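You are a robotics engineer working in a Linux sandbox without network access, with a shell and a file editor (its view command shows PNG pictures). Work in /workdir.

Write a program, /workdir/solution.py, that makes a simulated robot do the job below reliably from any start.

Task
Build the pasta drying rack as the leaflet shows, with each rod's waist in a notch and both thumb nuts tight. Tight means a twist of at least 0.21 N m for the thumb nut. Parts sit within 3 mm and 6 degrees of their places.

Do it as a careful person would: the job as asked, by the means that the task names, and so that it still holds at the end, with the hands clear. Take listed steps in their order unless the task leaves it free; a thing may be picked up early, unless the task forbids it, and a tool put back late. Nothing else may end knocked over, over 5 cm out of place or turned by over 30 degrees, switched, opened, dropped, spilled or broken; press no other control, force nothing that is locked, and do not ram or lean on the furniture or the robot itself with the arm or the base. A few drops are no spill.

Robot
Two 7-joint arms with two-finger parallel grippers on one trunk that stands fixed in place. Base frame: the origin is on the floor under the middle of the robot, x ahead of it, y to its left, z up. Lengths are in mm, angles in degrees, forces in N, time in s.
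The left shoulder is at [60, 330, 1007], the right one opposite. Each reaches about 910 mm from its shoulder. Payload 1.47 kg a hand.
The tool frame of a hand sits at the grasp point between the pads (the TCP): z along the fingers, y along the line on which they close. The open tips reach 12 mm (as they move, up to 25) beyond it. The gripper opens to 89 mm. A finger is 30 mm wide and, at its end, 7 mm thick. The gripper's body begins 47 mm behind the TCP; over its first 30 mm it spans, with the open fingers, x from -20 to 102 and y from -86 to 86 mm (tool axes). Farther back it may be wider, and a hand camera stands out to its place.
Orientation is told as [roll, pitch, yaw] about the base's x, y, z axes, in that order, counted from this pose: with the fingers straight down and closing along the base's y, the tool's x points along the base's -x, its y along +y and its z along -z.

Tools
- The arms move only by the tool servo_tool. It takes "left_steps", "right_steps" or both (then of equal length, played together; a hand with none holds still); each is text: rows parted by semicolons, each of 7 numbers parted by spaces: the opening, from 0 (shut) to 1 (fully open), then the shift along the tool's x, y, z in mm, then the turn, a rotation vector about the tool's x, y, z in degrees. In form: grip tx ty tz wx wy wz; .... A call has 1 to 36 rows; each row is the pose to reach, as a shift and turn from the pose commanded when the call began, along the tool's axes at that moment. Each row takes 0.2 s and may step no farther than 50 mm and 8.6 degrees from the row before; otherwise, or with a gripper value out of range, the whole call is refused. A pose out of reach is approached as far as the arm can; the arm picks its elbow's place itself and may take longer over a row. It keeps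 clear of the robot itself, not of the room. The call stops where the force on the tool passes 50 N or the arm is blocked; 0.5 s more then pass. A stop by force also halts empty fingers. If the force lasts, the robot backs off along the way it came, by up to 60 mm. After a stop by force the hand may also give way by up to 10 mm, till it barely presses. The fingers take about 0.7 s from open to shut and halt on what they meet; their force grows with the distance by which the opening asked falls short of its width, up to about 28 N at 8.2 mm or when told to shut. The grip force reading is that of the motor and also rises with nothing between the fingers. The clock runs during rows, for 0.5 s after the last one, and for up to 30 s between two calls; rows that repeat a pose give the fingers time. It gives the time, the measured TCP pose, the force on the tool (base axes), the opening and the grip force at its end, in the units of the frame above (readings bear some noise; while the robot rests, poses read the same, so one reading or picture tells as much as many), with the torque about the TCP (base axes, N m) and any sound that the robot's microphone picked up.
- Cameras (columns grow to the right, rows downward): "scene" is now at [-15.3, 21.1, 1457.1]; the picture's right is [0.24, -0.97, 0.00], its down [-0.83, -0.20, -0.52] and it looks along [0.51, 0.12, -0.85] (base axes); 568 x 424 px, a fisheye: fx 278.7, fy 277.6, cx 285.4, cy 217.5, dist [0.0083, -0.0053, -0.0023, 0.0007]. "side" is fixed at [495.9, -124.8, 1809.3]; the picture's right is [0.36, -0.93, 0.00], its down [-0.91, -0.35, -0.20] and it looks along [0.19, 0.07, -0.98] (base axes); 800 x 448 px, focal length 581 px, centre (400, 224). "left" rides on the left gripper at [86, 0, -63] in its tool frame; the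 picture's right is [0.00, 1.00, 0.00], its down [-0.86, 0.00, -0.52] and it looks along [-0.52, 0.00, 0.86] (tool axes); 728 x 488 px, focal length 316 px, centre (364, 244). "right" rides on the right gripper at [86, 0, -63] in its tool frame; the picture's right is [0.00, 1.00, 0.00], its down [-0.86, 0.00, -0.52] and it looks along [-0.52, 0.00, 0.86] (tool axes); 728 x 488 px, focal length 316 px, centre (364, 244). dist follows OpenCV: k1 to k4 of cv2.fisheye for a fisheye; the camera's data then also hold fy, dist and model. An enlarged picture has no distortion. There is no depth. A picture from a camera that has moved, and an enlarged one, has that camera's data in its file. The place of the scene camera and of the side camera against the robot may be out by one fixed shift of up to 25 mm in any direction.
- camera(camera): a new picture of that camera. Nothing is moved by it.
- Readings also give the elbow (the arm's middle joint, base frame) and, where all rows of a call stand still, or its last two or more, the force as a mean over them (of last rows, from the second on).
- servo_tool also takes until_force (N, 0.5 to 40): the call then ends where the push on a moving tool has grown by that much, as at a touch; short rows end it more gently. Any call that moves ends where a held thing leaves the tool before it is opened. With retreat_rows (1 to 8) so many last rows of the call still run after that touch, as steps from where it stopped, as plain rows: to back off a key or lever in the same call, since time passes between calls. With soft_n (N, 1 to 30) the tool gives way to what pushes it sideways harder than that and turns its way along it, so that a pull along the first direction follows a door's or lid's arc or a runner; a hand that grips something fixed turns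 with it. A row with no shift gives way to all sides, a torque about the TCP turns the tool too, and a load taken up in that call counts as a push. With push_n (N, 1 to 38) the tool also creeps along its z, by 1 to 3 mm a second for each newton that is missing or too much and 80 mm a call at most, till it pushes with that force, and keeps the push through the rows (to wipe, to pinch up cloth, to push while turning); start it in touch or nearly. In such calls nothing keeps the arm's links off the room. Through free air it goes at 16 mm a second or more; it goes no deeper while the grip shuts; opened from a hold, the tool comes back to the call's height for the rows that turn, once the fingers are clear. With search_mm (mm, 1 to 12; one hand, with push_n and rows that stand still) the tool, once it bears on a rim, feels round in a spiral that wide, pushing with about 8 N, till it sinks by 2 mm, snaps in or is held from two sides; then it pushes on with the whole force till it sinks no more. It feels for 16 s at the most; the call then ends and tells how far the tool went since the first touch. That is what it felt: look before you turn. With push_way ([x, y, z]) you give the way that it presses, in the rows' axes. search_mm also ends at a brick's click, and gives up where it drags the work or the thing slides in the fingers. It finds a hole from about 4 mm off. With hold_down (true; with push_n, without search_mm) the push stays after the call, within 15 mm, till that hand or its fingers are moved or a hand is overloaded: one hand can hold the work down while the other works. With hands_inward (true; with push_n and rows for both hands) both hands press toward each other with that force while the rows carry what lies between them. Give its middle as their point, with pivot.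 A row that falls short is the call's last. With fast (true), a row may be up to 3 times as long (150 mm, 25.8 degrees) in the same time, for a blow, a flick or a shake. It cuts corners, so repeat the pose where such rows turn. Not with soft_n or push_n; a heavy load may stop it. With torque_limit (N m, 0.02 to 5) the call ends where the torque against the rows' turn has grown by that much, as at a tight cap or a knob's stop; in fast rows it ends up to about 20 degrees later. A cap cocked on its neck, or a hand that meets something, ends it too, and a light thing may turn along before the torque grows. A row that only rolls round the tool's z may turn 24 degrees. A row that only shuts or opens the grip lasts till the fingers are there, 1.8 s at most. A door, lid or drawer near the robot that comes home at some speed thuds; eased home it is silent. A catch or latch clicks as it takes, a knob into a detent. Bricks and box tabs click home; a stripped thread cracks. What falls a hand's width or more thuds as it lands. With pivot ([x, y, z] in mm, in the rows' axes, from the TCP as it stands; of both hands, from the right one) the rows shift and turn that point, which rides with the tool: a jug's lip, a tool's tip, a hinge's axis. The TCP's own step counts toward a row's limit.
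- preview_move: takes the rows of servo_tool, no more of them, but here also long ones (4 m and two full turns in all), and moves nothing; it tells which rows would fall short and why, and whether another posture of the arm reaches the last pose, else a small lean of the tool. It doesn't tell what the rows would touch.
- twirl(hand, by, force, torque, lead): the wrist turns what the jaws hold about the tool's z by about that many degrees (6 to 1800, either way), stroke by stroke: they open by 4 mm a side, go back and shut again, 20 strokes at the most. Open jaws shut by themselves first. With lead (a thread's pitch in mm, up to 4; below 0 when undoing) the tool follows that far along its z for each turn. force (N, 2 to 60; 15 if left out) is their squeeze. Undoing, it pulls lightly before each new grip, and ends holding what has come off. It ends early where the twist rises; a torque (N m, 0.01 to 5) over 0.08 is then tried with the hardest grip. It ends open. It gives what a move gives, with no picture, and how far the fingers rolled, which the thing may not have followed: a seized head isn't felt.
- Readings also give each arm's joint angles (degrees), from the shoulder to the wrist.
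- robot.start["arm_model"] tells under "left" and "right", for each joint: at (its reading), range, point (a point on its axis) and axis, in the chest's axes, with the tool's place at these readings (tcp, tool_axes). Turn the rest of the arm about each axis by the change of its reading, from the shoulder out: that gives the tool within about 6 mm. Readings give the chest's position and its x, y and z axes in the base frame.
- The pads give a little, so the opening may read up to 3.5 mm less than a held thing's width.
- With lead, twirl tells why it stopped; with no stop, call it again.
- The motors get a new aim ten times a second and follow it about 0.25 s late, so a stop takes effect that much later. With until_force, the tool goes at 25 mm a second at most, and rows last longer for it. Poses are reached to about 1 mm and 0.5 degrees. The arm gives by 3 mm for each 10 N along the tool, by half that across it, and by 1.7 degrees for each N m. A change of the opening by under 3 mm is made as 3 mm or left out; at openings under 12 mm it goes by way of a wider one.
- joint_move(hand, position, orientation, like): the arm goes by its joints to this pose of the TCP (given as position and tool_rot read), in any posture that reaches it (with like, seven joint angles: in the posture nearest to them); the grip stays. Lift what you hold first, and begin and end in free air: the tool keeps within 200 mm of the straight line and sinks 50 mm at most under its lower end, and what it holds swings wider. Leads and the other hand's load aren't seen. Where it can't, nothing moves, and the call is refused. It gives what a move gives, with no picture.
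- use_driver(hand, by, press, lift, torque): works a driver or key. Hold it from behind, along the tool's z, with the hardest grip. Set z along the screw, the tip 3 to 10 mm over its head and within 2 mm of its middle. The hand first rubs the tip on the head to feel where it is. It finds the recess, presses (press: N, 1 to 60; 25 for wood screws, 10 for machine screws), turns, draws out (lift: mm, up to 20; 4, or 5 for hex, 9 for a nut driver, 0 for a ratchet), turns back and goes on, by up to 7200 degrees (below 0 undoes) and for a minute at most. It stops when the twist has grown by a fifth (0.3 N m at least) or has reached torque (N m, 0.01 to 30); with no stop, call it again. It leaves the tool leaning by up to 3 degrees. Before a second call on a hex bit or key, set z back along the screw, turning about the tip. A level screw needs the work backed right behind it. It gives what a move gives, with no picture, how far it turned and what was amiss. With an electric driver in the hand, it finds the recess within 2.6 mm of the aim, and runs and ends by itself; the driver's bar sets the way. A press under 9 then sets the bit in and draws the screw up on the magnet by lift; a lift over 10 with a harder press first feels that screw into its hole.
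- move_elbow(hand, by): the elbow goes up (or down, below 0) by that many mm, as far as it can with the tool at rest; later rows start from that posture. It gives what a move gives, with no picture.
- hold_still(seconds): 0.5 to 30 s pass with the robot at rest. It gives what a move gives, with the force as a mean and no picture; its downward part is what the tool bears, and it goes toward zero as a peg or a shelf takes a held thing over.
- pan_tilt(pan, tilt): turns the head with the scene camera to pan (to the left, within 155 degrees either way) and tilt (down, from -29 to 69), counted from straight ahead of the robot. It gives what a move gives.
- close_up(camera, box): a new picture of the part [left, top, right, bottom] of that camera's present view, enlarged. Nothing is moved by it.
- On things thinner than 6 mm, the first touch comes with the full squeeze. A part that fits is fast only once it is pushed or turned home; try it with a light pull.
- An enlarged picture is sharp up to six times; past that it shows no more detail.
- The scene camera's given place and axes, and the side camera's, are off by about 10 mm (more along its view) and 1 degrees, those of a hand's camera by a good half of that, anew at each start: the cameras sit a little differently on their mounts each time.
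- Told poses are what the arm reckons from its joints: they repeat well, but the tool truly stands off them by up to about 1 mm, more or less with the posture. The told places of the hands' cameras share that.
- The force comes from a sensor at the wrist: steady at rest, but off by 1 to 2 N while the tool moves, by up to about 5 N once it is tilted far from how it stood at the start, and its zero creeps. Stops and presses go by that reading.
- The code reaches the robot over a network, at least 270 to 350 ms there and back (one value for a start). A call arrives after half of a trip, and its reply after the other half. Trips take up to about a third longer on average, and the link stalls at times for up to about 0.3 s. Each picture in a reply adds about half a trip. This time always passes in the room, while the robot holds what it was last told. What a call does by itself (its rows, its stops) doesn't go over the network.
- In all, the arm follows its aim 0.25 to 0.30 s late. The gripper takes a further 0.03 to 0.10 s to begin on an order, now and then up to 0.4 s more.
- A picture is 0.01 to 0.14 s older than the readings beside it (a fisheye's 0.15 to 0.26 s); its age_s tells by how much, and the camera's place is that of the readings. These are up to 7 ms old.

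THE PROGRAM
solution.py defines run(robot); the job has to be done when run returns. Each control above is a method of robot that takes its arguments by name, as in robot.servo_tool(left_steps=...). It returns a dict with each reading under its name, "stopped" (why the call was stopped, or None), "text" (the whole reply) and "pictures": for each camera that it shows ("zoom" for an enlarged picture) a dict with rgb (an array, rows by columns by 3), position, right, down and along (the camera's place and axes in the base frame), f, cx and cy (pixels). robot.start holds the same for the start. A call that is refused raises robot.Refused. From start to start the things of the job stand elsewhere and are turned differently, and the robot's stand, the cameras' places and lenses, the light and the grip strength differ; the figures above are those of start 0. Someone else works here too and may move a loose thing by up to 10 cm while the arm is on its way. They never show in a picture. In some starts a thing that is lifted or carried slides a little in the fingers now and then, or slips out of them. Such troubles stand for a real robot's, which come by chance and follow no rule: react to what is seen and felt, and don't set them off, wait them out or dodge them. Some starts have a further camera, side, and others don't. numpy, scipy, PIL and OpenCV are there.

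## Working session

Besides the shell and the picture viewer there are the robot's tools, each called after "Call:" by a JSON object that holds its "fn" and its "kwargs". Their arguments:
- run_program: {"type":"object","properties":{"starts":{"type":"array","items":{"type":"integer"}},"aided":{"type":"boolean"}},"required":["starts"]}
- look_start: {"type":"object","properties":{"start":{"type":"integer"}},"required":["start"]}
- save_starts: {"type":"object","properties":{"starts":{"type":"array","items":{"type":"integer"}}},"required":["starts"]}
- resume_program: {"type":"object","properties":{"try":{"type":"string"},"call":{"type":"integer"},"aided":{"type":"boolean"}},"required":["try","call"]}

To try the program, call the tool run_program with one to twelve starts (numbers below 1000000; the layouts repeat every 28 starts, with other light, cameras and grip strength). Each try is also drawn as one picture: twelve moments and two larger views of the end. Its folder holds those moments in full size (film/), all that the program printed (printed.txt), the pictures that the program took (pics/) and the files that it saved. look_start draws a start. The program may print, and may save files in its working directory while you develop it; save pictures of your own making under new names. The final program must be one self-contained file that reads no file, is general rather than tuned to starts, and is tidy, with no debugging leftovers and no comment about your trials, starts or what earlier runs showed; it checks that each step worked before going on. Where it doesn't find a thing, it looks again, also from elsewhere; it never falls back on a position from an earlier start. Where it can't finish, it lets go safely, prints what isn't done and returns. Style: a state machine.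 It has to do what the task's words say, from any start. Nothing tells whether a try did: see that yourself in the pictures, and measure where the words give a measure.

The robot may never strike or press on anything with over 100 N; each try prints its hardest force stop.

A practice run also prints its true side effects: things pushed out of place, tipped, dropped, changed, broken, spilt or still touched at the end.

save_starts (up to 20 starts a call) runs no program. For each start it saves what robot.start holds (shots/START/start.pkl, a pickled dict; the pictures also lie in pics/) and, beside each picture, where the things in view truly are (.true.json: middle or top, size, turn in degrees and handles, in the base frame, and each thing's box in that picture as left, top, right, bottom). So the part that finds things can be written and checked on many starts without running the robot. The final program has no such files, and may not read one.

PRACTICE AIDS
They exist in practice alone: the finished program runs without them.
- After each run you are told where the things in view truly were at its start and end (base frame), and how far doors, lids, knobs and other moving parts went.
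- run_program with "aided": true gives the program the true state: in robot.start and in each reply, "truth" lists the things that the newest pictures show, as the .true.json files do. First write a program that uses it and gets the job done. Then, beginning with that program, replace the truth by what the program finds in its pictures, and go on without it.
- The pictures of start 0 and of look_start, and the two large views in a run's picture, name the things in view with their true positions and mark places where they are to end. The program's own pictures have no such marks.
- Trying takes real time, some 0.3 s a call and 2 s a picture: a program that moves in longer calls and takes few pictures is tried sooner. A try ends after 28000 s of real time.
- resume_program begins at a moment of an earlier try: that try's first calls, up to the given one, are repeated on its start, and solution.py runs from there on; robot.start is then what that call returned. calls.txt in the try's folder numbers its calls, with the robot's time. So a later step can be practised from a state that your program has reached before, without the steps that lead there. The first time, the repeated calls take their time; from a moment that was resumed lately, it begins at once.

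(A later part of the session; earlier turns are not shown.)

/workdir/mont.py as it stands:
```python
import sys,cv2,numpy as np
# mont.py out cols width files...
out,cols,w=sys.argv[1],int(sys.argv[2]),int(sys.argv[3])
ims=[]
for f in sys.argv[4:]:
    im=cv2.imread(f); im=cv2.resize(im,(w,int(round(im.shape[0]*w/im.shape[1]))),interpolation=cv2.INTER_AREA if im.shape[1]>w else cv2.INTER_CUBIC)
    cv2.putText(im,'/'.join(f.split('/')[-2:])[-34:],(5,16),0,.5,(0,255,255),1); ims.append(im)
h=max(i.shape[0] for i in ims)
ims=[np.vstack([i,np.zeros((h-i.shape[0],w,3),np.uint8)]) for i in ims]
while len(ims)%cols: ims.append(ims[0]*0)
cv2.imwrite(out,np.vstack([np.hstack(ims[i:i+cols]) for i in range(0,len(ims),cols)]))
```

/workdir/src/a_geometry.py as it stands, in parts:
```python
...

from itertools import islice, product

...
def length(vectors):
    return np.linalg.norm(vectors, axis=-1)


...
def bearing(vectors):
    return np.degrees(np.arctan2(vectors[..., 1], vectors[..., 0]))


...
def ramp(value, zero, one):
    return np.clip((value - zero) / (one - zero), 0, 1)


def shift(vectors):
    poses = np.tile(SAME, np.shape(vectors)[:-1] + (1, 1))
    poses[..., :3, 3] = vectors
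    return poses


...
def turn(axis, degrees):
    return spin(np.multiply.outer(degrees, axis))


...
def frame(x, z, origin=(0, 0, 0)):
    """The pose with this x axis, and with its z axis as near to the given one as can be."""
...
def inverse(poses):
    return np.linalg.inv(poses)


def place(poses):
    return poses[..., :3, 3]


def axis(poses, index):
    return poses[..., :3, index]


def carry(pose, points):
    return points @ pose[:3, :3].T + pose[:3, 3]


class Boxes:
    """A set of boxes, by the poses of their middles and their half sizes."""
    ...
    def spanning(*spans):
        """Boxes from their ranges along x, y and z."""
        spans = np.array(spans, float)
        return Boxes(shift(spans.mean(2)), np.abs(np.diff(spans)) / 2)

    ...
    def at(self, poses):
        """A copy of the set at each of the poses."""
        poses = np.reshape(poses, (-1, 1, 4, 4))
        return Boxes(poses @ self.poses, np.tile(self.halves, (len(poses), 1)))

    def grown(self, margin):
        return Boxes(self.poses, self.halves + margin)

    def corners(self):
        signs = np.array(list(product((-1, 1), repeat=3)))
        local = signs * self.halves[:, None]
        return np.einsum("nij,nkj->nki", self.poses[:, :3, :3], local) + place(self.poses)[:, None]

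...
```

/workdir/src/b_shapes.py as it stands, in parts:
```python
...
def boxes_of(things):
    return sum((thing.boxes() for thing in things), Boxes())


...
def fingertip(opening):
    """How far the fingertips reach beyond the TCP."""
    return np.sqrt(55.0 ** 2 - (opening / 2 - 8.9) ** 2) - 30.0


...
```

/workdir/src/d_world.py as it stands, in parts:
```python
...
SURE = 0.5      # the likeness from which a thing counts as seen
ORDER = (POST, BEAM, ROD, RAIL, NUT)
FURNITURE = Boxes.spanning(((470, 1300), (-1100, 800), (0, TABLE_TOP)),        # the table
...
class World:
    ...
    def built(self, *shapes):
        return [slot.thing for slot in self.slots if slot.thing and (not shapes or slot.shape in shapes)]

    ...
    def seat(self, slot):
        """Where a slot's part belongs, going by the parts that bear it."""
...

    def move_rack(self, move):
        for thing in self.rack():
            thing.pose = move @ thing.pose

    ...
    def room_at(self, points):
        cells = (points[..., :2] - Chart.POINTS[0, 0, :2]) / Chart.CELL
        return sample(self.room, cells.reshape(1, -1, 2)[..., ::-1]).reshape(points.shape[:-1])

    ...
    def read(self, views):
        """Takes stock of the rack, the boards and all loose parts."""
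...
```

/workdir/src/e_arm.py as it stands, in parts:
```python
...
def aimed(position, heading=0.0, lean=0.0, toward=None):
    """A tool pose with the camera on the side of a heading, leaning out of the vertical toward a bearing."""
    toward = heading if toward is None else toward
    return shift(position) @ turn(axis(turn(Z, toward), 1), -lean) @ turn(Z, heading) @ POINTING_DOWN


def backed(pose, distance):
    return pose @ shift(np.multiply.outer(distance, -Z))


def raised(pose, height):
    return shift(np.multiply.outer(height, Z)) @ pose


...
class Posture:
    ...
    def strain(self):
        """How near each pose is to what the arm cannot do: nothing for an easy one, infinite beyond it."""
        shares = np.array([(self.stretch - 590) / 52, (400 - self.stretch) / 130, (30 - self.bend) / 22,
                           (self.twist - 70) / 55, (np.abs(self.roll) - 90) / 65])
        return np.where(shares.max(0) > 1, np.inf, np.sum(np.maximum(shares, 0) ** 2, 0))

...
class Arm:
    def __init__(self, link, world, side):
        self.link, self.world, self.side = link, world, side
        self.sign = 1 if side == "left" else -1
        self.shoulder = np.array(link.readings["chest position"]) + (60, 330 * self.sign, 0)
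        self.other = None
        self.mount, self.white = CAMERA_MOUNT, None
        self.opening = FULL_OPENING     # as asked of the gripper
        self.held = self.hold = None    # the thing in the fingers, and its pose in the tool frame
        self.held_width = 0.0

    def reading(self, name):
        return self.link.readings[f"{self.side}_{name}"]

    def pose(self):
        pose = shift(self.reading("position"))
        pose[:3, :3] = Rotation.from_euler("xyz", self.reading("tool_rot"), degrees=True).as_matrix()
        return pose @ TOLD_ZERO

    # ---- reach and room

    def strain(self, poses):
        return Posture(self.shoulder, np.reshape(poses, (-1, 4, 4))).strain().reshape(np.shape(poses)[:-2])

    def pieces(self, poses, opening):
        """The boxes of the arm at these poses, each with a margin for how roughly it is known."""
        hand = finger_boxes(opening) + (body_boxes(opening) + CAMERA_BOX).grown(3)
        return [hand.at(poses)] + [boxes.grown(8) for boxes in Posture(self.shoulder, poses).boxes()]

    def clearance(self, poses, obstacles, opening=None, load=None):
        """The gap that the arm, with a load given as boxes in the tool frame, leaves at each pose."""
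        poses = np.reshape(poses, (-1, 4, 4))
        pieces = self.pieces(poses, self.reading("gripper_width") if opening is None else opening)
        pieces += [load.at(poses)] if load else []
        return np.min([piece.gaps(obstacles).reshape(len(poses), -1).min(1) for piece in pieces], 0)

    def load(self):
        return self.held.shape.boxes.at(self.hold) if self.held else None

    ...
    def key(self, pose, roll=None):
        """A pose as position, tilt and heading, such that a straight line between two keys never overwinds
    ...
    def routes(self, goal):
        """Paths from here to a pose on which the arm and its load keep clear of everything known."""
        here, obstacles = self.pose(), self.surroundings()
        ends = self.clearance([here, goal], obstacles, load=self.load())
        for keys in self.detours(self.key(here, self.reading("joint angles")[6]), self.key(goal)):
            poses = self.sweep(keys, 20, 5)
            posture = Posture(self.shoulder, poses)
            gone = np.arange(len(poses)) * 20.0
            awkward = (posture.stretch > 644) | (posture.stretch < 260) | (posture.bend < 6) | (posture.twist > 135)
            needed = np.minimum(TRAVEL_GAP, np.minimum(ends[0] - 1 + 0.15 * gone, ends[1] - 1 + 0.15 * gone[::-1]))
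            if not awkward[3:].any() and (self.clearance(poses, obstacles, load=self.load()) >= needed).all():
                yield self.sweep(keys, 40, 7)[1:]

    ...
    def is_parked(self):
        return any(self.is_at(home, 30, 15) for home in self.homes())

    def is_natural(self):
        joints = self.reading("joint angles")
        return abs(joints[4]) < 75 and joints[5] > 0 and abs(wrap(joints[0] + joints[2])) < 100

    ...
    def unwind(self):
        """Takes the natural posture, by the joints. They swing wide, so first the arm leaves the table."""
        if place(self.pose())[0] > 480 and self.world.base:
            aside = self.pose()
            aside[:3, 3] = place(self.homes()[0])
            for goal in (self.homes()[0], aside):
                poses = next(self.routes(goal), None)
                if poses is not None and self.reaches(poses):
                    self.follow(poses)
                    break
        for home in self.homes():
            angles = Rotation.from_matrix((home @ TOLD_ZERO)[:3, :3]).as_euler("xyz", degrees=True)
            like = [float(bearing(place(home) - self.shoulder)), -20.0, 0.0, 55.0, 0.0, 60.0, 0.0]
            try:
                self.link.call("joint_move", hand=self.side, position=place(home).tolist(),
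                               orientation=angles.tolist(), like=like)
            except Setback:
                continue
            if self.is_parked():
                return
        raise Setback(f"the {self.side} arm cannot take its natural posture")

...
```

View /workdir/v/a.png

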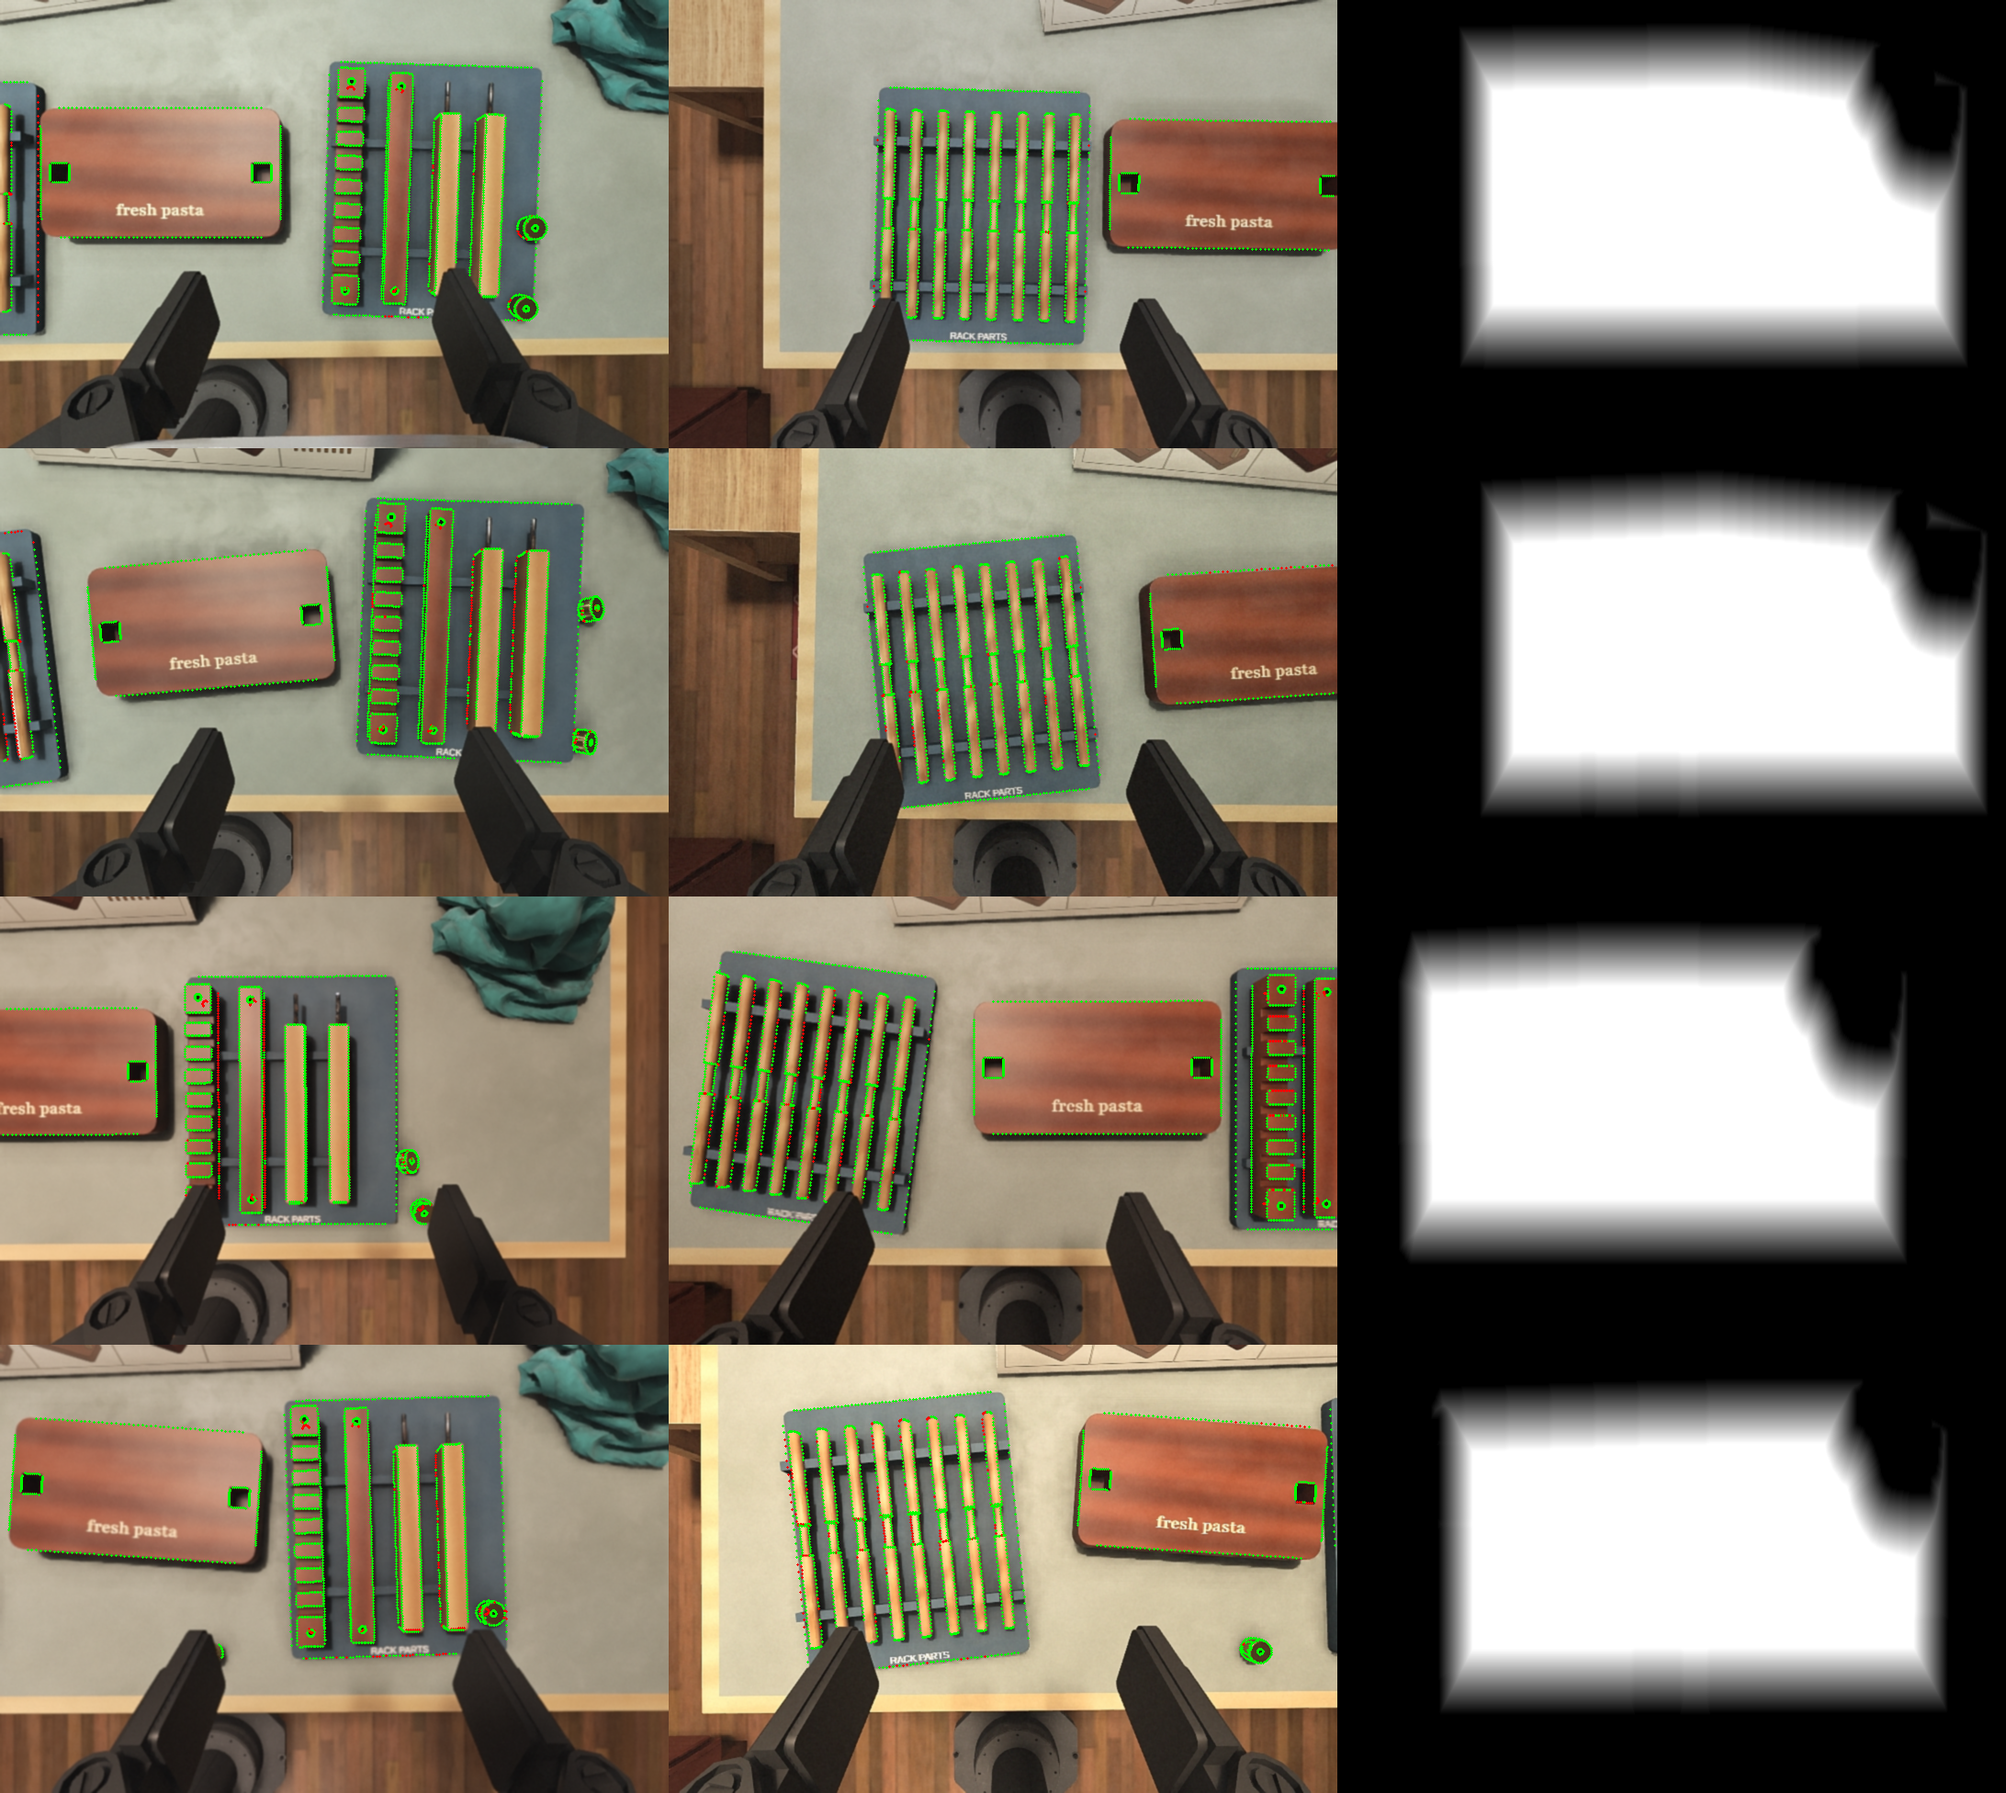

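```bash
cd /workdir && python3 mont.py v/a.png 2 728 "runs/009_start0/clamp rail_over.png" "runs/009_start0/clamp rail_done.png" runs/009_start0/nut_over.png runs/009_start0/rods.png; ls runs/008_start0 runs/007_start0 | tr '\n' ' '
```

```text
runs/007_start0: calls.txt film film.png pics post-1.pkl post-1.png post1.pkl post1.png printed.txt solution.py top0.pkl top0.png top1.pkl top1.png topz0.pkl topz0.png topz1.pkl topz1.png  runs/008_start0: calls.txt clamp rail_done.pkl clamp rail_done.png clamp rail_grip.pkl clamp rail_grip.png clamp rail_over.pkl clamp rail_over.png clamp rail_touch.pkl clamp rail_touch.png film film.png notched beam_done.pkl notched beam_done.png notched beam_grip.pkl notched beam_grip.png notched beam_over.pkl notched beam_over.png notched beam_touch.pkl notched beam_touch.png pics printed.txt rod0_done.pkl rod0_done.png rod0_grip.pkl rod0_grip.png rod0_over.pkl rod0_over.png rod0_touch.pkl rod0_touch.png rod1_done.pkl rod1_done.png rod1_grip.pkl rod1_grip.png rod1_over.pkl rod1_over.png rod1_touch.pkl rod1_touch.png rod2_done.pkl rod2_done.png rod2_grip.pkl rod2_grip.png rod2_over.pkl rod2_over.png rod2_touch.pkl rod2_touch.png solution.py 
```

View /workdir/v/a.png

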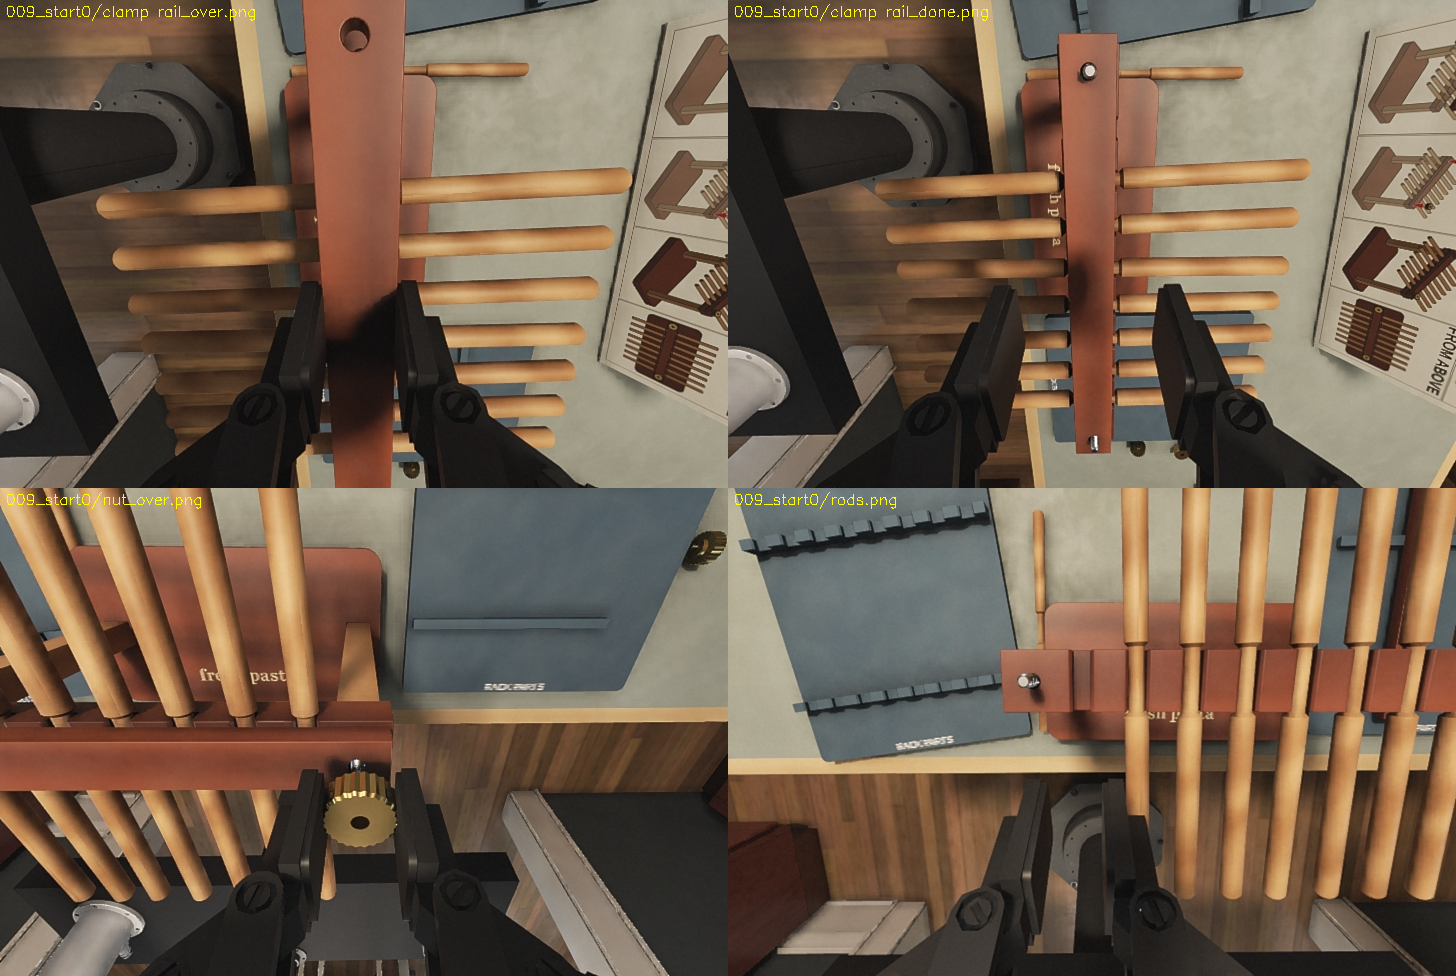

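```bash
cd /workdir && python3 - <<'E'
import re
p='src/e_arm.py';s=open(p).read()
s=s.replace('''        self.shoulder = np.array(link.readings["chest position"]) + (60, 330 * self.sign, 0)
''','''        self.shoulder = np.array(link.readings["chest position"]) + (60, 330 * self.sign, 0)
        self.mirror = np.resize((-self.sign, 1), 7)     # makes both arms count their joints alike
''')
s=s.replace('''    # ---- reach and room
''','''    def joints(self):
        return self.mirror * self.reading("joint angles")

    # ---- reach and room
''')
s=s.replace('self.key(here, self.reading("joint angles")[6])','self.key(here, self.joints()[6])')
s=s.replace('''        joints = self.reading("joint angles")
''','''        joints = self.joints()
''')
s=s.replace('like = [float(bearing(place(home) - self.shoulder)), -20.0, 0.0, 55.0, 0.0, 60.0, 0.0]','like = self.mirror * (bearing(place(home) - self.shoulder), -10, 0, 135, 0, 25, 0)')
s=s.replace('like=like)','like=like.tolist())')
open(p,'w').write(s)
E
cat old/e6.py; grep -n "joint_move" runs/010_start2/calls.txt | head; head -c 1500 runs/010_start2/printed.txt; python3 - <<'E'
import pickle
d=pickle.load(open('/workdir/shots/0/start.pkl','rb'))
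print(d['arm_model']['right']['range'],d['arm_model']['left']['range'])
E
```

```text
def run(robot):
    g=Rig(robot)
    g.call('pan_tilt',pan=-8,tilt=50)
    def at(h,name,cam,R,jm=False):
        p=np.array(cam,float)-R@np.array([86,0,-63.])
        try:
            (g.jm if jm else g.move)(h,p,R)
        except robot.Refused as e:
            print('REFUSED',e);g.move(h,p,g.pose(h)[1]);g.jm(h,p,R)
        g.call('hold_still',seconds=0.5)
        g.shot(h,name)
    at('left','s_left_0',[620,300,1100],tool(0,31),True)
    at('right','s_right_0',[620,-620,1100],tool(0,31),True)
    at('right','s_right_1',[680,-400,1100],tool(0,31))
    at('right','s_right_2',[620,-180,1100],tool(0,31))
    T=g.call('camera',camera='side')['truth'];T=T if isinstance(T,list) else T['things']
    b=np.array([t for t in T if t['name']=='pasta rack base'][0]['centre'])
    for h in ('right','left'):
        if h=='left':
            g.move('right',[450,-450,1100],tool(0,0))
            at('left','s_left_1',[680,60,1100],tool(0,31))
        sg=1 if h=='right' else -1
        y0=b[1]+(-60 if h=='right' else 170)
        for i,(dx,dy,z,hd,lean,az) in enumerate([(-30,0,1050,0,31,0),(-150,0,1000,0,45,0),(-30,-60,1000,0,20,0),(-100,0,1100,60,30,20),(-100,0,1020,110,30,40),(-120,-40,1050,-60,30,0),(-120,0,1000,-110,35,-10),(0,-80,980,0,40,30),(-60,0,1150,0,25,0)]):
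            R=tool(sg*hd,lean,sg*az)
            p=np.array([b[0]+dx-40,y0+sg*dy,z-100]);cam=p+R@np.array([86,0,-63.])
            at(h,f'c_{h}_{i}',cam,R)
    print(g.call('preview_move',left_steps='1 0 0 -50 0 0 0;1 400 0 0 0 0 0;1 0 0 0 0 0 170')['text'])
    r=g.call('preview_move',left_steps='1 0 0 -50 0 0 0');print(r)
2:2 5.4 s joint_move
5:5 11.9 s joint_move
jm left [ 578.73101086  300.         1001.70518561] [  3. -10.   1. 134.  -4.  25.   7.] 0.0
   -> [579.0, 300.0, 1002.1] [-0.1, 30.7, 179.9] [6.1, -9.8, -2.4, 134.1, -5.3, 25.1, 7.6] None 5.4
jm right [ 578.73101086 -620.         1001.70518561] [-28.   6.  -5. 113.  29.  37. -53.] 0.01
   -> [578.8, -619.9, 1001.9] [0.2, 31.1, -179.9] [-29.1, 6.3, -4.1, 113.6, 28.6, 36.7, -52.7] None 11.9
mv right [ 638.7 -400.  1001.7] -> [638.1, -398.5, 1001.8] [-0.3, 31.0, 180.0] F [0.5, -0.2, 0.2] w 88.9 0.1 [-13.7, 1.8, 6.3, 121.4, 8.9, 26.3, -14.4] None 15.8
mv right [ 578.7 -180.  1001.7] -> [578.0, -181.2, 1000.8] [0.3, 30.6, -179.9] F [0.5, -0.1, -0.5] w 88.9 0.1 [-4.2, -5.7, 21.7, 128.7, -15.3, 28.2, 29.7] None 19.6
mv right [ 663. -261.  950.] -> [663.2, -261.0, 950.5] [0.0, 31.2, -180.0] F [0.1, -0.2, -0.3] w 88.9 0.0 [-9.2, 10.8, 16.1, 119.6, -17.8, 19.7, 20.9] None 24.3
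mv right [ 543. -261.  900.] -> [543.4, -261.8, 899.8] [0.1, 44.9, -179.8] F [0.3, -0.1, 0.1] w 88.9 0.1 [-0.5, -0.6, 2.0, 136.6, -127.8, 1.3, 128.8] None 28.9
mv right [ 663. -321.  900.] -> [662.8, -320.7, 899.3] [-0.2, 20.0, 179.8] F [0.0, 0.5, -0.4] w 88.9 0.0 [-15.6, 18.1, 17.3, 113.4, -10.4, 29.6, 8.2] None 32.9
mv right [ 593. -261. 1000.] -> [592.8, -261.5, 999.6] [20.2, 22.5, -116.0] F [0.0, -0.5, -0.2] w 88.9 0.0 [-21.7, -6.2, 27.2, 128.8, 20.5, 29.0, -69.4] None 37.1
mv right [ 593. -261.  920.] -> [593.2, -261.6, 920.2] [28.5, 9.6, -67.5] F [0.1, -0.1, 0.2] w 88.9 0.0 [-19.0, 3.9, 23.5, 129.6, 36.4, [[-175.0, 175.0], [-116.0, 118.0], [-175.0, 175.0], [-3.0, 181.0], [-175.0, 175.0], [-95.0, 178.0], [-175.0, 175.0]] [[-175.0, 175.0], [-116.0, 118.0], [-175.0, 175.0], [-3.0, 181.0], [-175.0, 175.0], [-95.0, 178.0], [-175.0, 175.0]]
```

```bash
cd /workdir && cat > src/f_plan.py <<'E'


# ================================================================ planning

HOVER = 75.0            # how far back along the tool a hand begins and ends its approach
BERTH = 612.0           # how far ahead the base may stand for an upright hand to reach the studs
HOOK_LEAN = 42.0
NUT_RUN = 6.0           # how far a nut runs down its stud


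def bar_grasp(width, lean, along, over):
    """The tool's pose on a long part, with the lowest corner of its fingertips so far beyond the part's axis."""
    rise = FINGER_HALF * abs(np.sin(np.radians(lean))) - over
    return aimed((along, 0, rise), 0, lean) @ shift(-fingertip(width) * Z)


def nut_grasp(lean, aside, depth):
    """The tool's pose on a nut whose middle lies so far aside on the pads and so deep between them."""
    return aimed((0, 0, 0), 0, lean) @ shift((-aside, 0, depth - fingertip(27)))


class Handling:
    """How a kind of part is gripped and put in.

    The fitting grasps keep the part's joint in the camera's view and come with a cost each; the rough ones
    only serve to lay it down anew. The part is lowered into its seat from entry above it until it bears so hard.
    """

    def __init__(self, width, opening, release, entry, force, fitting, rough):
        self.width, self.opening, self.release, self.entry, self.force = width, opening, release, entry, force
        self.grasps = np.array([grasp for grasp, _ in fitting] + rough)
        self.costs = np.array([cost for _, cost in fitting] + [0.5] * len(rough))
        self.fitting = np.arange(len(self.grasps)) < len(fitting)


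def rough_grasps(width, over, alongs, ends=(0,)):
    return [turn(Z, end) @ bar_grasp(width, lean, along, over)
            for end, lean, along in product(ends, (-25, 0, 20, 35, 50), alongs)]


HANDLING = {
    POST: Handling(22, 38, 44, 34, 6,
                   [(bar_grasp(22, lean, along, over), abs(lean) / 40 + abs(along - 10) / 60 + (11 - over) / 20)
                    for lean, along, over in product((-20, -10, 0, 10), (-10, 10, 35), (11, 8))],
                   rough_grasps(22, 7, (-50, 0, 50), (0, 180))),
    BEAM: Handling(30, 44, 46, 50, 5,
                   [(bar_grasp(30, lean, 36 - lean, over), abs(lean - 10) / 50 + (7 - over) / 20)
                    for lean, over in product((0, 10, 20, 30), (7, 4))],
                   rough_grasps(30, 5, (-60, 0, 60))),
    ROD: Handling(11.5, 23, 18.5, 22, 2.5,
                  [(bar_grasp(11.5, lean, along, over), abs(lean - 20) / 50 + abs(along + 45) / 60 + (8 - over) / 15)
                   for lean, along, over in product((10, 20, 30), (-55, -45, -36), (8, 6, 4))],
                  rough_grasps(11.5, 4, (-95, -45, 45, 95))),
    RAIL: Handling(26, 40, 42, 30, 5,
                   [(bar_grasp(26, lean, 36 - lean, 3), abs(lean - 10) / 50) for lean in (0, 10, 20, 30)],
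                   rough_grasps(26, 3, (-60, 0, 60))),
    NUT: Handling(27, 42, 42, 12, 3,
                  [(nut_grasp(0, 0, 5.8), 0)],
                  [nut_grasp(lean, aside, depth) for lean in range(-165, 181, 15)
                   for aside, depth in ((0, 4), (0, 7), (-7, 4), (7, 4), (-12, 3), (12, 3), (-10, 7), (10, 7))]),
}


def ways_to_lie(shape):
    """For each way that a part may lie on a spot: its pose there, and the poses from which it settles into it."""
    if shape is not NUT:
        ways = turn(Z, np.arange(0, 360 if shape is POST else 180, 30)) @ shift(shape.half[2] * Z)
        return [(way, [way]) for way in ways]
    yaws = turn(Z, np.arange(0, 360, 45))
    flat, on_rim = shift(10 * Z), yaws @ shift(14 * Z) @ turn(Y, 90)
    return [(flat, [flat, *(yaws @ shift(12.5 * Z) @ turn(Y, 25))])] + [(way, [way]) for way in on_rim]


class Move:
    """A part for an arm to take by a grasp, and to bring to a slot or else to lay down at a pose."""

    def __init__(self, arm, thing, grasp, slot=None, pose=None):
        self.arm, self.thing, self.grasp, self.slot, self.pose = arm, thing, grasp, slot, pose
        self.handling = HANDLING[thing.shape]


class Planner:
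    def __init__(self, world, arms):
        self.world, self.arms = world, arms

    def start_of(self, slot):
        """Where a slot's part is when the hand has put it in."""
        return raised(self.world.seat(slot), NUT_RUN if slot.shape is NUT else 0.0)

    # ---- grasps

    def holds_at(self, arm, thing, pose, grasps, seating=False):
        """For each grasp, the cost and the tool pose of the best way to hold a part that is at a pose."""
        handling, obstacles = HANDLING[thing.shape], self.world.obstacles(thing)
        opening, lift = (handling.release, handling.entry) if seating else (handling.opening, 30.0)
        tools = pose @ thing.shape.symmetries @ grasps[:, None]
        costs = np.where(tools[..., 2, 2] < (0.3 if seating else -0.3), 0.0, np.inf)
        for move, gap in ((lambda t: t, 0.5), (lambda t: backed(t, HOVER), 10), (lambda t: backed(t, 30), 1.5),
                          (lambda t: raised(t, lift), 0.5)):
            live = np.isfinite(costs)
            costs[live] += arm.strain(move(tools[live])) / 3
            live = np.isfinite(costs)
            if live.any():
                room = arm.clearance(move(tools[live]), obstacles, opening) - gap
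                costs[live] += np.where(room < 0, np.inf, 0.2 * ramp(room, 3, 0))
        if thing.shape is ROD:
            costs += np.abs(tools[..., 2, 1])
        best = np.arange(len(grasps)), costs.argmin(1)
        return costs[best], tools[best]

    def access(self, thing, pose, wanted, seating=False):
        """The costs of holding a part at a pose, by arm and grasp, for the wanted ones of them."""
        costs, grasps = np.full(wanted.shape, np.inf), HANDLING[thing.shape].grasps
        for row, arm, chosen in zip(costs, self.arms, wanted):
            if chosen.any():
                row[chosen] = self.holds_at(arm, thing, pose, grasps[chosen], seating)[0]
        return costs

    def pickup(self, thing, wanted):
        """The costs of taking a part from where it lies. An arm that is already at work comes cheaper."""
        above = thing.shape.boxes.grown(-2).at(raised(thing.pose, np.array([8.0, 20.0])))
        buried = above.gap(boxes_of(other for other in self.world.loose if other is not thing)) < 0
        waiting = np.array([[0.3 * arm.is_parked()] for arm in self.arms])
        return self.access(thing, thing.pose, wanted & (not buried)) + waiting

    # ---- places to lay a part down

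    def spots(self, thing):
        """Free, level places for a part, well apart: each as the ways in which the part can lie there."""
        world = self.world
        points = np.array(list(product(np.arange(560, 800, 20.0), np.arange(-700, 450, 20.0), [0])))
        points = points[world.room_at(points) > 30]
        points[:, 2] = world.ground(points)
        crowd = boxes_of(other for other in world.loose if other is not thing) + world.rack_zone()
        room = Boxes(shift(points), np.ones_like(points)).gaps(crowd.grown(25))
        worth = room + np.minimum(world.room_at(points), 70) / 2 - np.abs(points[:, 0] - 640) / 8
        points = list(points[np.argsort(-worth)][np.sort(-worth) < 0])
        on_rail = [carry(rail.pose, np.array([x, 0, RAIL.half[2]])) for rail in world.built(RAIL) for x in (-45, 45)]
        taken, spots = [], []
        for point in on_rail * (thing.shape is NUT) + points:
            if len(taken) < 14 and all(length(point - other) > 85 for other in taken):
                ways = [(shift(point) @ rest, shift(point) @ np.array(releases))
                        for rest, releases in ways_to_lie(thing.shape)]
                if point[2] > TABLE_TOP + 100:
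                    ways = [(ways[0][0], ways[0][1][:1])]
                else:
                    ways = [way for way in ways if self.can_lie(thing.shape, way[0], crowd)]
                taken += [point] * bool(ways)
                spots += ways
        return spots

    def can_lie(self, shape, pose, crowd):
        world, boxes = self.world, shape.boxes.at(pose)
        outline = carry(pose, np.array(list(product(np.linspace(-1, 1, 41), (-1, 0, 1), (-1, 1)))) * (shape.half + 6))
        ground = world.ground(outline)
        level = np.ptp(ground) < 1 and abs(ground[0] - boxes.corners()[..., 2].min()) < 1
        return level and world.room_at(outline).min() > 8 and boxes.gap(crowd) > 20

    # ---- moves

    def choose(self, thing, costs, slot=None, poses=None):
        arm, grasp = np.unravel_index(np.argmin(costs), costs.shape)
        if not np.isfinite(costs[arm, grasp]):
            return None
        pose = None if slot else poses[arm, grasp]
        return Move(self.arms[arm], thing, HANDLING[thing.shape].grasps[grasp], slot, pose)

    def by_way_of(self, thing, spots, wanted):
        """The least costs, by arm and grasp, of laying a part down on a spot and going on from there."""
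        best, poses = np.full(wanted.shape, np.inf), np.zeros(wanted.shape + (4, 4))
        for onward, releases in spots:
            for index, release in enumerate(releases):
                costs = self.access(thing, release, wanted) + HANDLING[thing.shape].costs + onward + bool(index)
                poses[costs < best] = release
                best = np.minimum(best, costs)
        return best, poses

    def restage(self, thing, to_go):
        """The first of up to three moves that lay a part down anew, till it can be held by a grasp in to_go."""
        everything = np.ones(to_go.shape, bool)
        here, spots = self.pickup(thing, everything), self.spots(thing)
        for _ in range(3 if np.isfinite(here).any() else 0):
            onward = [(self.access(thing, rest, np.isfinite(to_go)) + to_go).min() for rest, _ in spots]
            useful = [(onward[i] + 1, spots[i][1]) for i in np.argsort(onward)[:24] if np.isfinite(onward[i])]
            costs, poses = self.by_way_of(thing, useful, np.isfinite(here))
            if np.isfinite(costs).any():
                return self.choose(thing, here + costs, poses=poses)
            to_go = self.by_way_of(thing, useful, everything)[0]
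        return None

    def fitting_costs(self, thing, slot=None):
        handling = HANDLING[thing.shape]
        wanted = np.tile(handling.fitting, (len(self.arms), 1))
        if slot is None:
            return np.where(wanted, handling.costs, np.inf)
        return self.access(thing, self.start_of(slot), wanted, seating=True) + handling.costs

    def direct(self, thing, slot):
        to_go = self.fitting_costs(thing, slot)
        return self.choose(thing, self.pickup(thing, np.isfinite(to_go)) + to_go, slot)

    def fill(self, slots):
        """The next move toward filling the first of these slots, with the part farthest to the right if it can."""
        things = sorted((t for t in self.world.loose if t.shape is slots[0].shape), key=lambda t: t.pose[1, 3])
        moves = chain((self.direct(thing, slots[0]) for thing in things),
                      (self.restage(thing, self.fitting_costs(thing, slots[0])) for thing in things))
        return next(filter(None, moves), None)

    def clear(self, zone):
        """The next move that takes a loose part out of a zone."""
        things = [thing for thing in self.world.loose if thing.boxes().gap(zone) < 0]
        return next(filter(None, (self.restage(thing, self.fitting_costs(thing)) for thing in things)), None)

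    def lay_down(self, arm):
        """A move that lays down what an arm holds, as it holds it."""
        thing, grasp = arm.held, inverse(arm.hold)
        poses = [releases[0] for _, releases in self.spots(thing)]
        costs = [self.holds_at(arm, thing, pose, grasp[None])[0][0] + length(place(pose) - place(thing.pose)) / 400
                 for pose in poses]
        if not np.isfinite(costs).any():
            return None
        return Move(arm, thing, grasp, pose=poses[int(np.argmin(costs))])

    # ---- drawing the base within reach

    def base_track(self):
        """The poses by which the base slides to its berth, keeping as clear of the boards as it can."""
        base, boards = self.world.base, boxes_of(self.world.boards)
        yaw, shares = bearing(axis(base.pose, 0)), np.linspace(0, 1, 21)
        best, track = -np.inf, None
        for aside, turned in product(range(-25, 26, 5), range(-8, 9, 2)):
            way = np.array([BERTH - base.pose[0, 3], aside, 0])
            poses = shift(place(base.pose) + np.outer(shares, way)) @ turn(Z, yaw + shares * turned)
            gaps = BASE.boxes.at(poses).gaps(boards)
            worth = (np.minimum(gaps, 8).mean() + min(gaps.min(), 8)
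                     - abs(aside) / 12 - abs(turned) / 5 - abs(yaw + turned - 90) / 4)
            if worth > best:
                best, track = worth, poses
        return track

    @staticmethod
    def hook(base_poses):
        """The tool's pose with the backs of its open fingers behind the far edge of the base."""
        edge = frame(-Y, Z, (0, -BASE.half[1], BASE.half[2] + 2))
        return base_poses @ edge @ aimed((0, 0, 0), 0, HOOK_LEAN) @ shift((15, 0, 2))
E
python3 - <<'E'
p='/workdir/src/a_geometry.py';s=open(p).read()
s=s.replace('from itertools import islice, product','from itertools import chain, islice, product')
open(p,'w').write(s)
p='/workdir/src/d_world.py';s=open(p).read()
s=s.replace('''    def move_rack(self, move):
''','''    def ground(self, points):
        """The height of the table or the board under each point."""
        boxes = boxes_of(self.boards)
        local = np.einsum("nji,nmj->nmi", boxes.poses[:, :3, :3], points - place(boxes.poses)[:, None])
        under = (np.abs(local[..., :2]) < boxes.halves[:, None, :2]).all(2)
        return np.max(under * (place(boxes.poses) + boxes.halves)[:, 2:], 0, initial=TABLE_TOP)

    def rack_zone(self):
        """The room that the base needs to come to its berth, and the hands need round it."""
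        x, y, _ = place(self.base.pose)
        zone = Boxes.spanning(((-145, 145), (-80, 80), (-14, 200))).at(self.base.pose)
        if x > BERTH + BERTH_SLACK:
            zone += Boxes.spanning(((BERTH - 90, x + 90), (y - 160, y + 160), (TABLE_TOP, TABLE_TOP + 60)))
        return zone

    def move_rack(self, move):
''')
s=s.replace('''ORDER = (POST''','''BERTH, BERTH_SLACK = 612.0, 10.0    # how far ahead the base may stand for an upright hand to reach the studs
ORDER = (POST''')
open(p,'w').write(s)
p='/workdir/src/f_plan.py';s=open(p).read()
s=s.replace('''BERTH = 612.0           # how far ahead the base may stand for an upright hand to reach the studs
''','')
open(p,'w').write(s)
E
cat tab.py; python3 - <<'E'
import json,glob
for n in range(28):
    T={}
    for f in glob.glob(f'/workdir/shots/{n}/**/*.true.json',recursive=True):
        d=json.load(open(f));d=d if isinstance(d,list) else d['things']
        for t in d:T[t['name'],tuple(t['centre'])]=t
    print(n,len(T),[(k[0][5:10],k[1][:2],t['yaw']) for k,t in T.items() if 'board' in k[0] or 'base' in k[0]],[(k[1],t['tilt']) for k,t in T.items() if 'nut' in k[0]])
E
```

```text
import json,glob,pickle
for s in range(28):
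    d=pickle.load(open(f'shots/{s}/start.pkl','rb'))
    T={}
    for f in glob.glob(f'shots/{s}/pics/*.true.json'):
        for t in json.load(open(f))['things']:
            T[(t['name'],tuple(t['centre']))]=t
    print('---',s,d['left_position'],d['right_position'],d['chest position'],d['head pan, tilt'],list(d['pictures']))
    rods=[t for k,t in T.items() if k[0]=='drying rod']
    for k,t in sorted(T.items()):
        if k[0]!='drying rod': print('  ',t['name'],t['centre'],t['size'],t['yaw'],t['tilt'],t['foot_top_z'])
    print('   rods',len(rods),rods[0]['centre'],rods[0]['size'],rods[0]['yaw'])
0 16 [(' rack', (762.0, -49.0), -91.0), ('rod b', (690.0, 261.0), -82.0)] [((696.0, -493.0, 753.0), 90), ((776.0, -511.0, 748.0), 0)]
1 16 [(' rack', (740.0, -95.0), -85.0), ('rod b', (718.0, 214.0), -93.0)] [((739.0, -573.0, 748.0), 0), ((579.0, -513.0, 760.0), 0)]
2 16 [(' rack', (733.0, -201.0), -91.0), ('rod b', (695.0, 91.0), -91.0)] [((663.0, -640.0, 760.0), 0), ((569.0, -629.0, 760.0), 0)]
3 15 [(' rack', (754.0, -142.0), -86.0)] [((747.0, -636.0, 748.0), 0), ((682.0, -614.0, 748.0), 0)]
4 16 [(' rack', (768.0, -174.0), -94.0), ('frame', (728.0, -474.0), -88.0)] [((575.0, -250.0, 748.0), 0), ((627.0, -583.0, 760.0), 0)]
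5 15 [(' rack', (745.0, -147.0), -89.0)] [((716.0, -650.0, 748.0), 0), ((780.0, -573.0, 760.0), 0)]
6 16 [(' rack', (735.0, -200.0), -90.0), ('frame', (705.0, -500.0), -90.0)] [((828.0, -615.0, 760.0), 0), ((607.0, -657.0, 748.0), 0)]
7 16 [(' rack', (764.0, -195.0), -90.0), ('rod b', (687.0, 114.0), -91.0)] [((554.0, -599.0, 760.0), 0), ((746.0, -655.0, 748.0), 0)]
8 16 [(' rack', (734.0, -250.0), -86.0), ('rod b', (685.0, 89.0), -84.0)] [((750.0, -701.0, 750.0), 22), ((591.0, -693.0, 750.0), 24)]
9 15 [(' rack', (746.0, -55.0), -94.0)] [((708.0, -473.0, 760.0), 0), ((595.0, -522.0, 748.0), 0)]
10 15 [(' rack', (751.0, -97.0), -88.0)] [((538.0, -468.0, 753.0), 90), ((831.0, -532.0, 751.0), 25)]
11 16 [(' rack', (740.0, -200.0), -90.0), ('rod b', (692.0, 99.0), -91.0)] [((590.0, -631.0, 750.0), 26), ((742.0, -695.0, 748.0), 0)]
12 16 [(' rack', (747.0, -149.0), -91.0), ('rod b', (690.0, 184.0), -93.0)] [((712.0, -625.0, 748.0), 0), ((797.0, -565.0, 760.0), 0)]
13 16 [(' rack', (734.0, -193.0), -93.0), ('rod b', (688.0, 118.0), -97.0)] [((696.0, -681.0, 748.0), 0), ((692.0, -600.0, 760.0), 0)]
14 16 [(' rack', (746.0, -201.0), -86.0), ('frame', (683.0, -501.0), -90.0)] [((554.0, -624.0, 760.0), 0), ((633.0, -677.0, 748.0), 0)]
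15 16 [(' rack', (749.0, -138.0), -92.0), ('rod b', (686.0, 171.0), -91.0)] [((722.0, -616.0, 748.0), 0), ((775.0, -612.0, 748.0), 0)]
16 15 [(' rack', (731.0, -156.0), -103.0)] [((652.0, -633.0, 751.0), 27), ((778.0, -633.0, 748.0), 0)]
17 16 [(' rack', (761.0, -151.0), -87.0), ('rod b', (708.0, 184.0), -82.0)] [((598.0, -632.0, 748.0), 0), ((761.0, -634.0, 748.0), 0)]
18 15 [(' rack', (740.0, -50.0), -90.0)] [((629.0, -494.0, 751.0), 42), ((565.0, -514.0, 748.0), 0)]
19 16 [(' rack', (734.0, -50.0), -84.0), ('rod b', (707.0, 267.0), -88.0)] [((559.0, -162.0, 748.0), 0), ((751.0, -546.0, 748.0), 0)]
20 16 [(' rack', (752.0, -152.0), -90.0), ('rod b', (701.0, 149.0), -92.0)] [((550.0, -473.0, 760.0), 0), ((725.0, -598.0, 748.0), 0)]
21 16 [(' rack', (766.0, -92.0), -94.0), ('rod b', (724.0, 226.0), -91.0)] [((596.0, -573.0, 748.0), 0), ((672.0, -556.0, 748.0), 0)]
22 16 [(' rack', (755.0, -101.0), -90.0), ('rod b', (712.0, 223.0), -86.0)] [((605.0, -498.0, 760.0), 0), ((725.0, -564.0, 748.0), 0)]
23 15 [(' rack', (747.0, -205.0), -87.0)] [((569.0, -282.0, 748.0), 0), ((816.0, -639.0, 760.0), 0)]
24 16 [(' rack', (778.0, -52.0), -94.0), ('rod b', (698.0, 277.0), -99.0)] [((769.0, -513.0, 748.0), 0), ((620.0, -517.0, 748.0), 0)]
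25 16 [(' rack', (732.0, -149.0), -87.0), ('frame', (703.0, -443.0), -91.0)] [((561.0, -590.0, 748.0), 0), ((548.0, -527.0, 760.0), 0)]
26 15 [(' rack', (745.0, -243.0), -91.0)] [((790.0, -734.0, 748.0), 180), ((570.0, -700.0, 748.0), 0)]
27 16 [(' rack', (774.0, -60.0), -89.0), ('rod b', (681.0, 253.0), -87.0)] [((732.0, -519.0, 748.0), 0), ((835.0, -498.0, 748.0), 0)]
```

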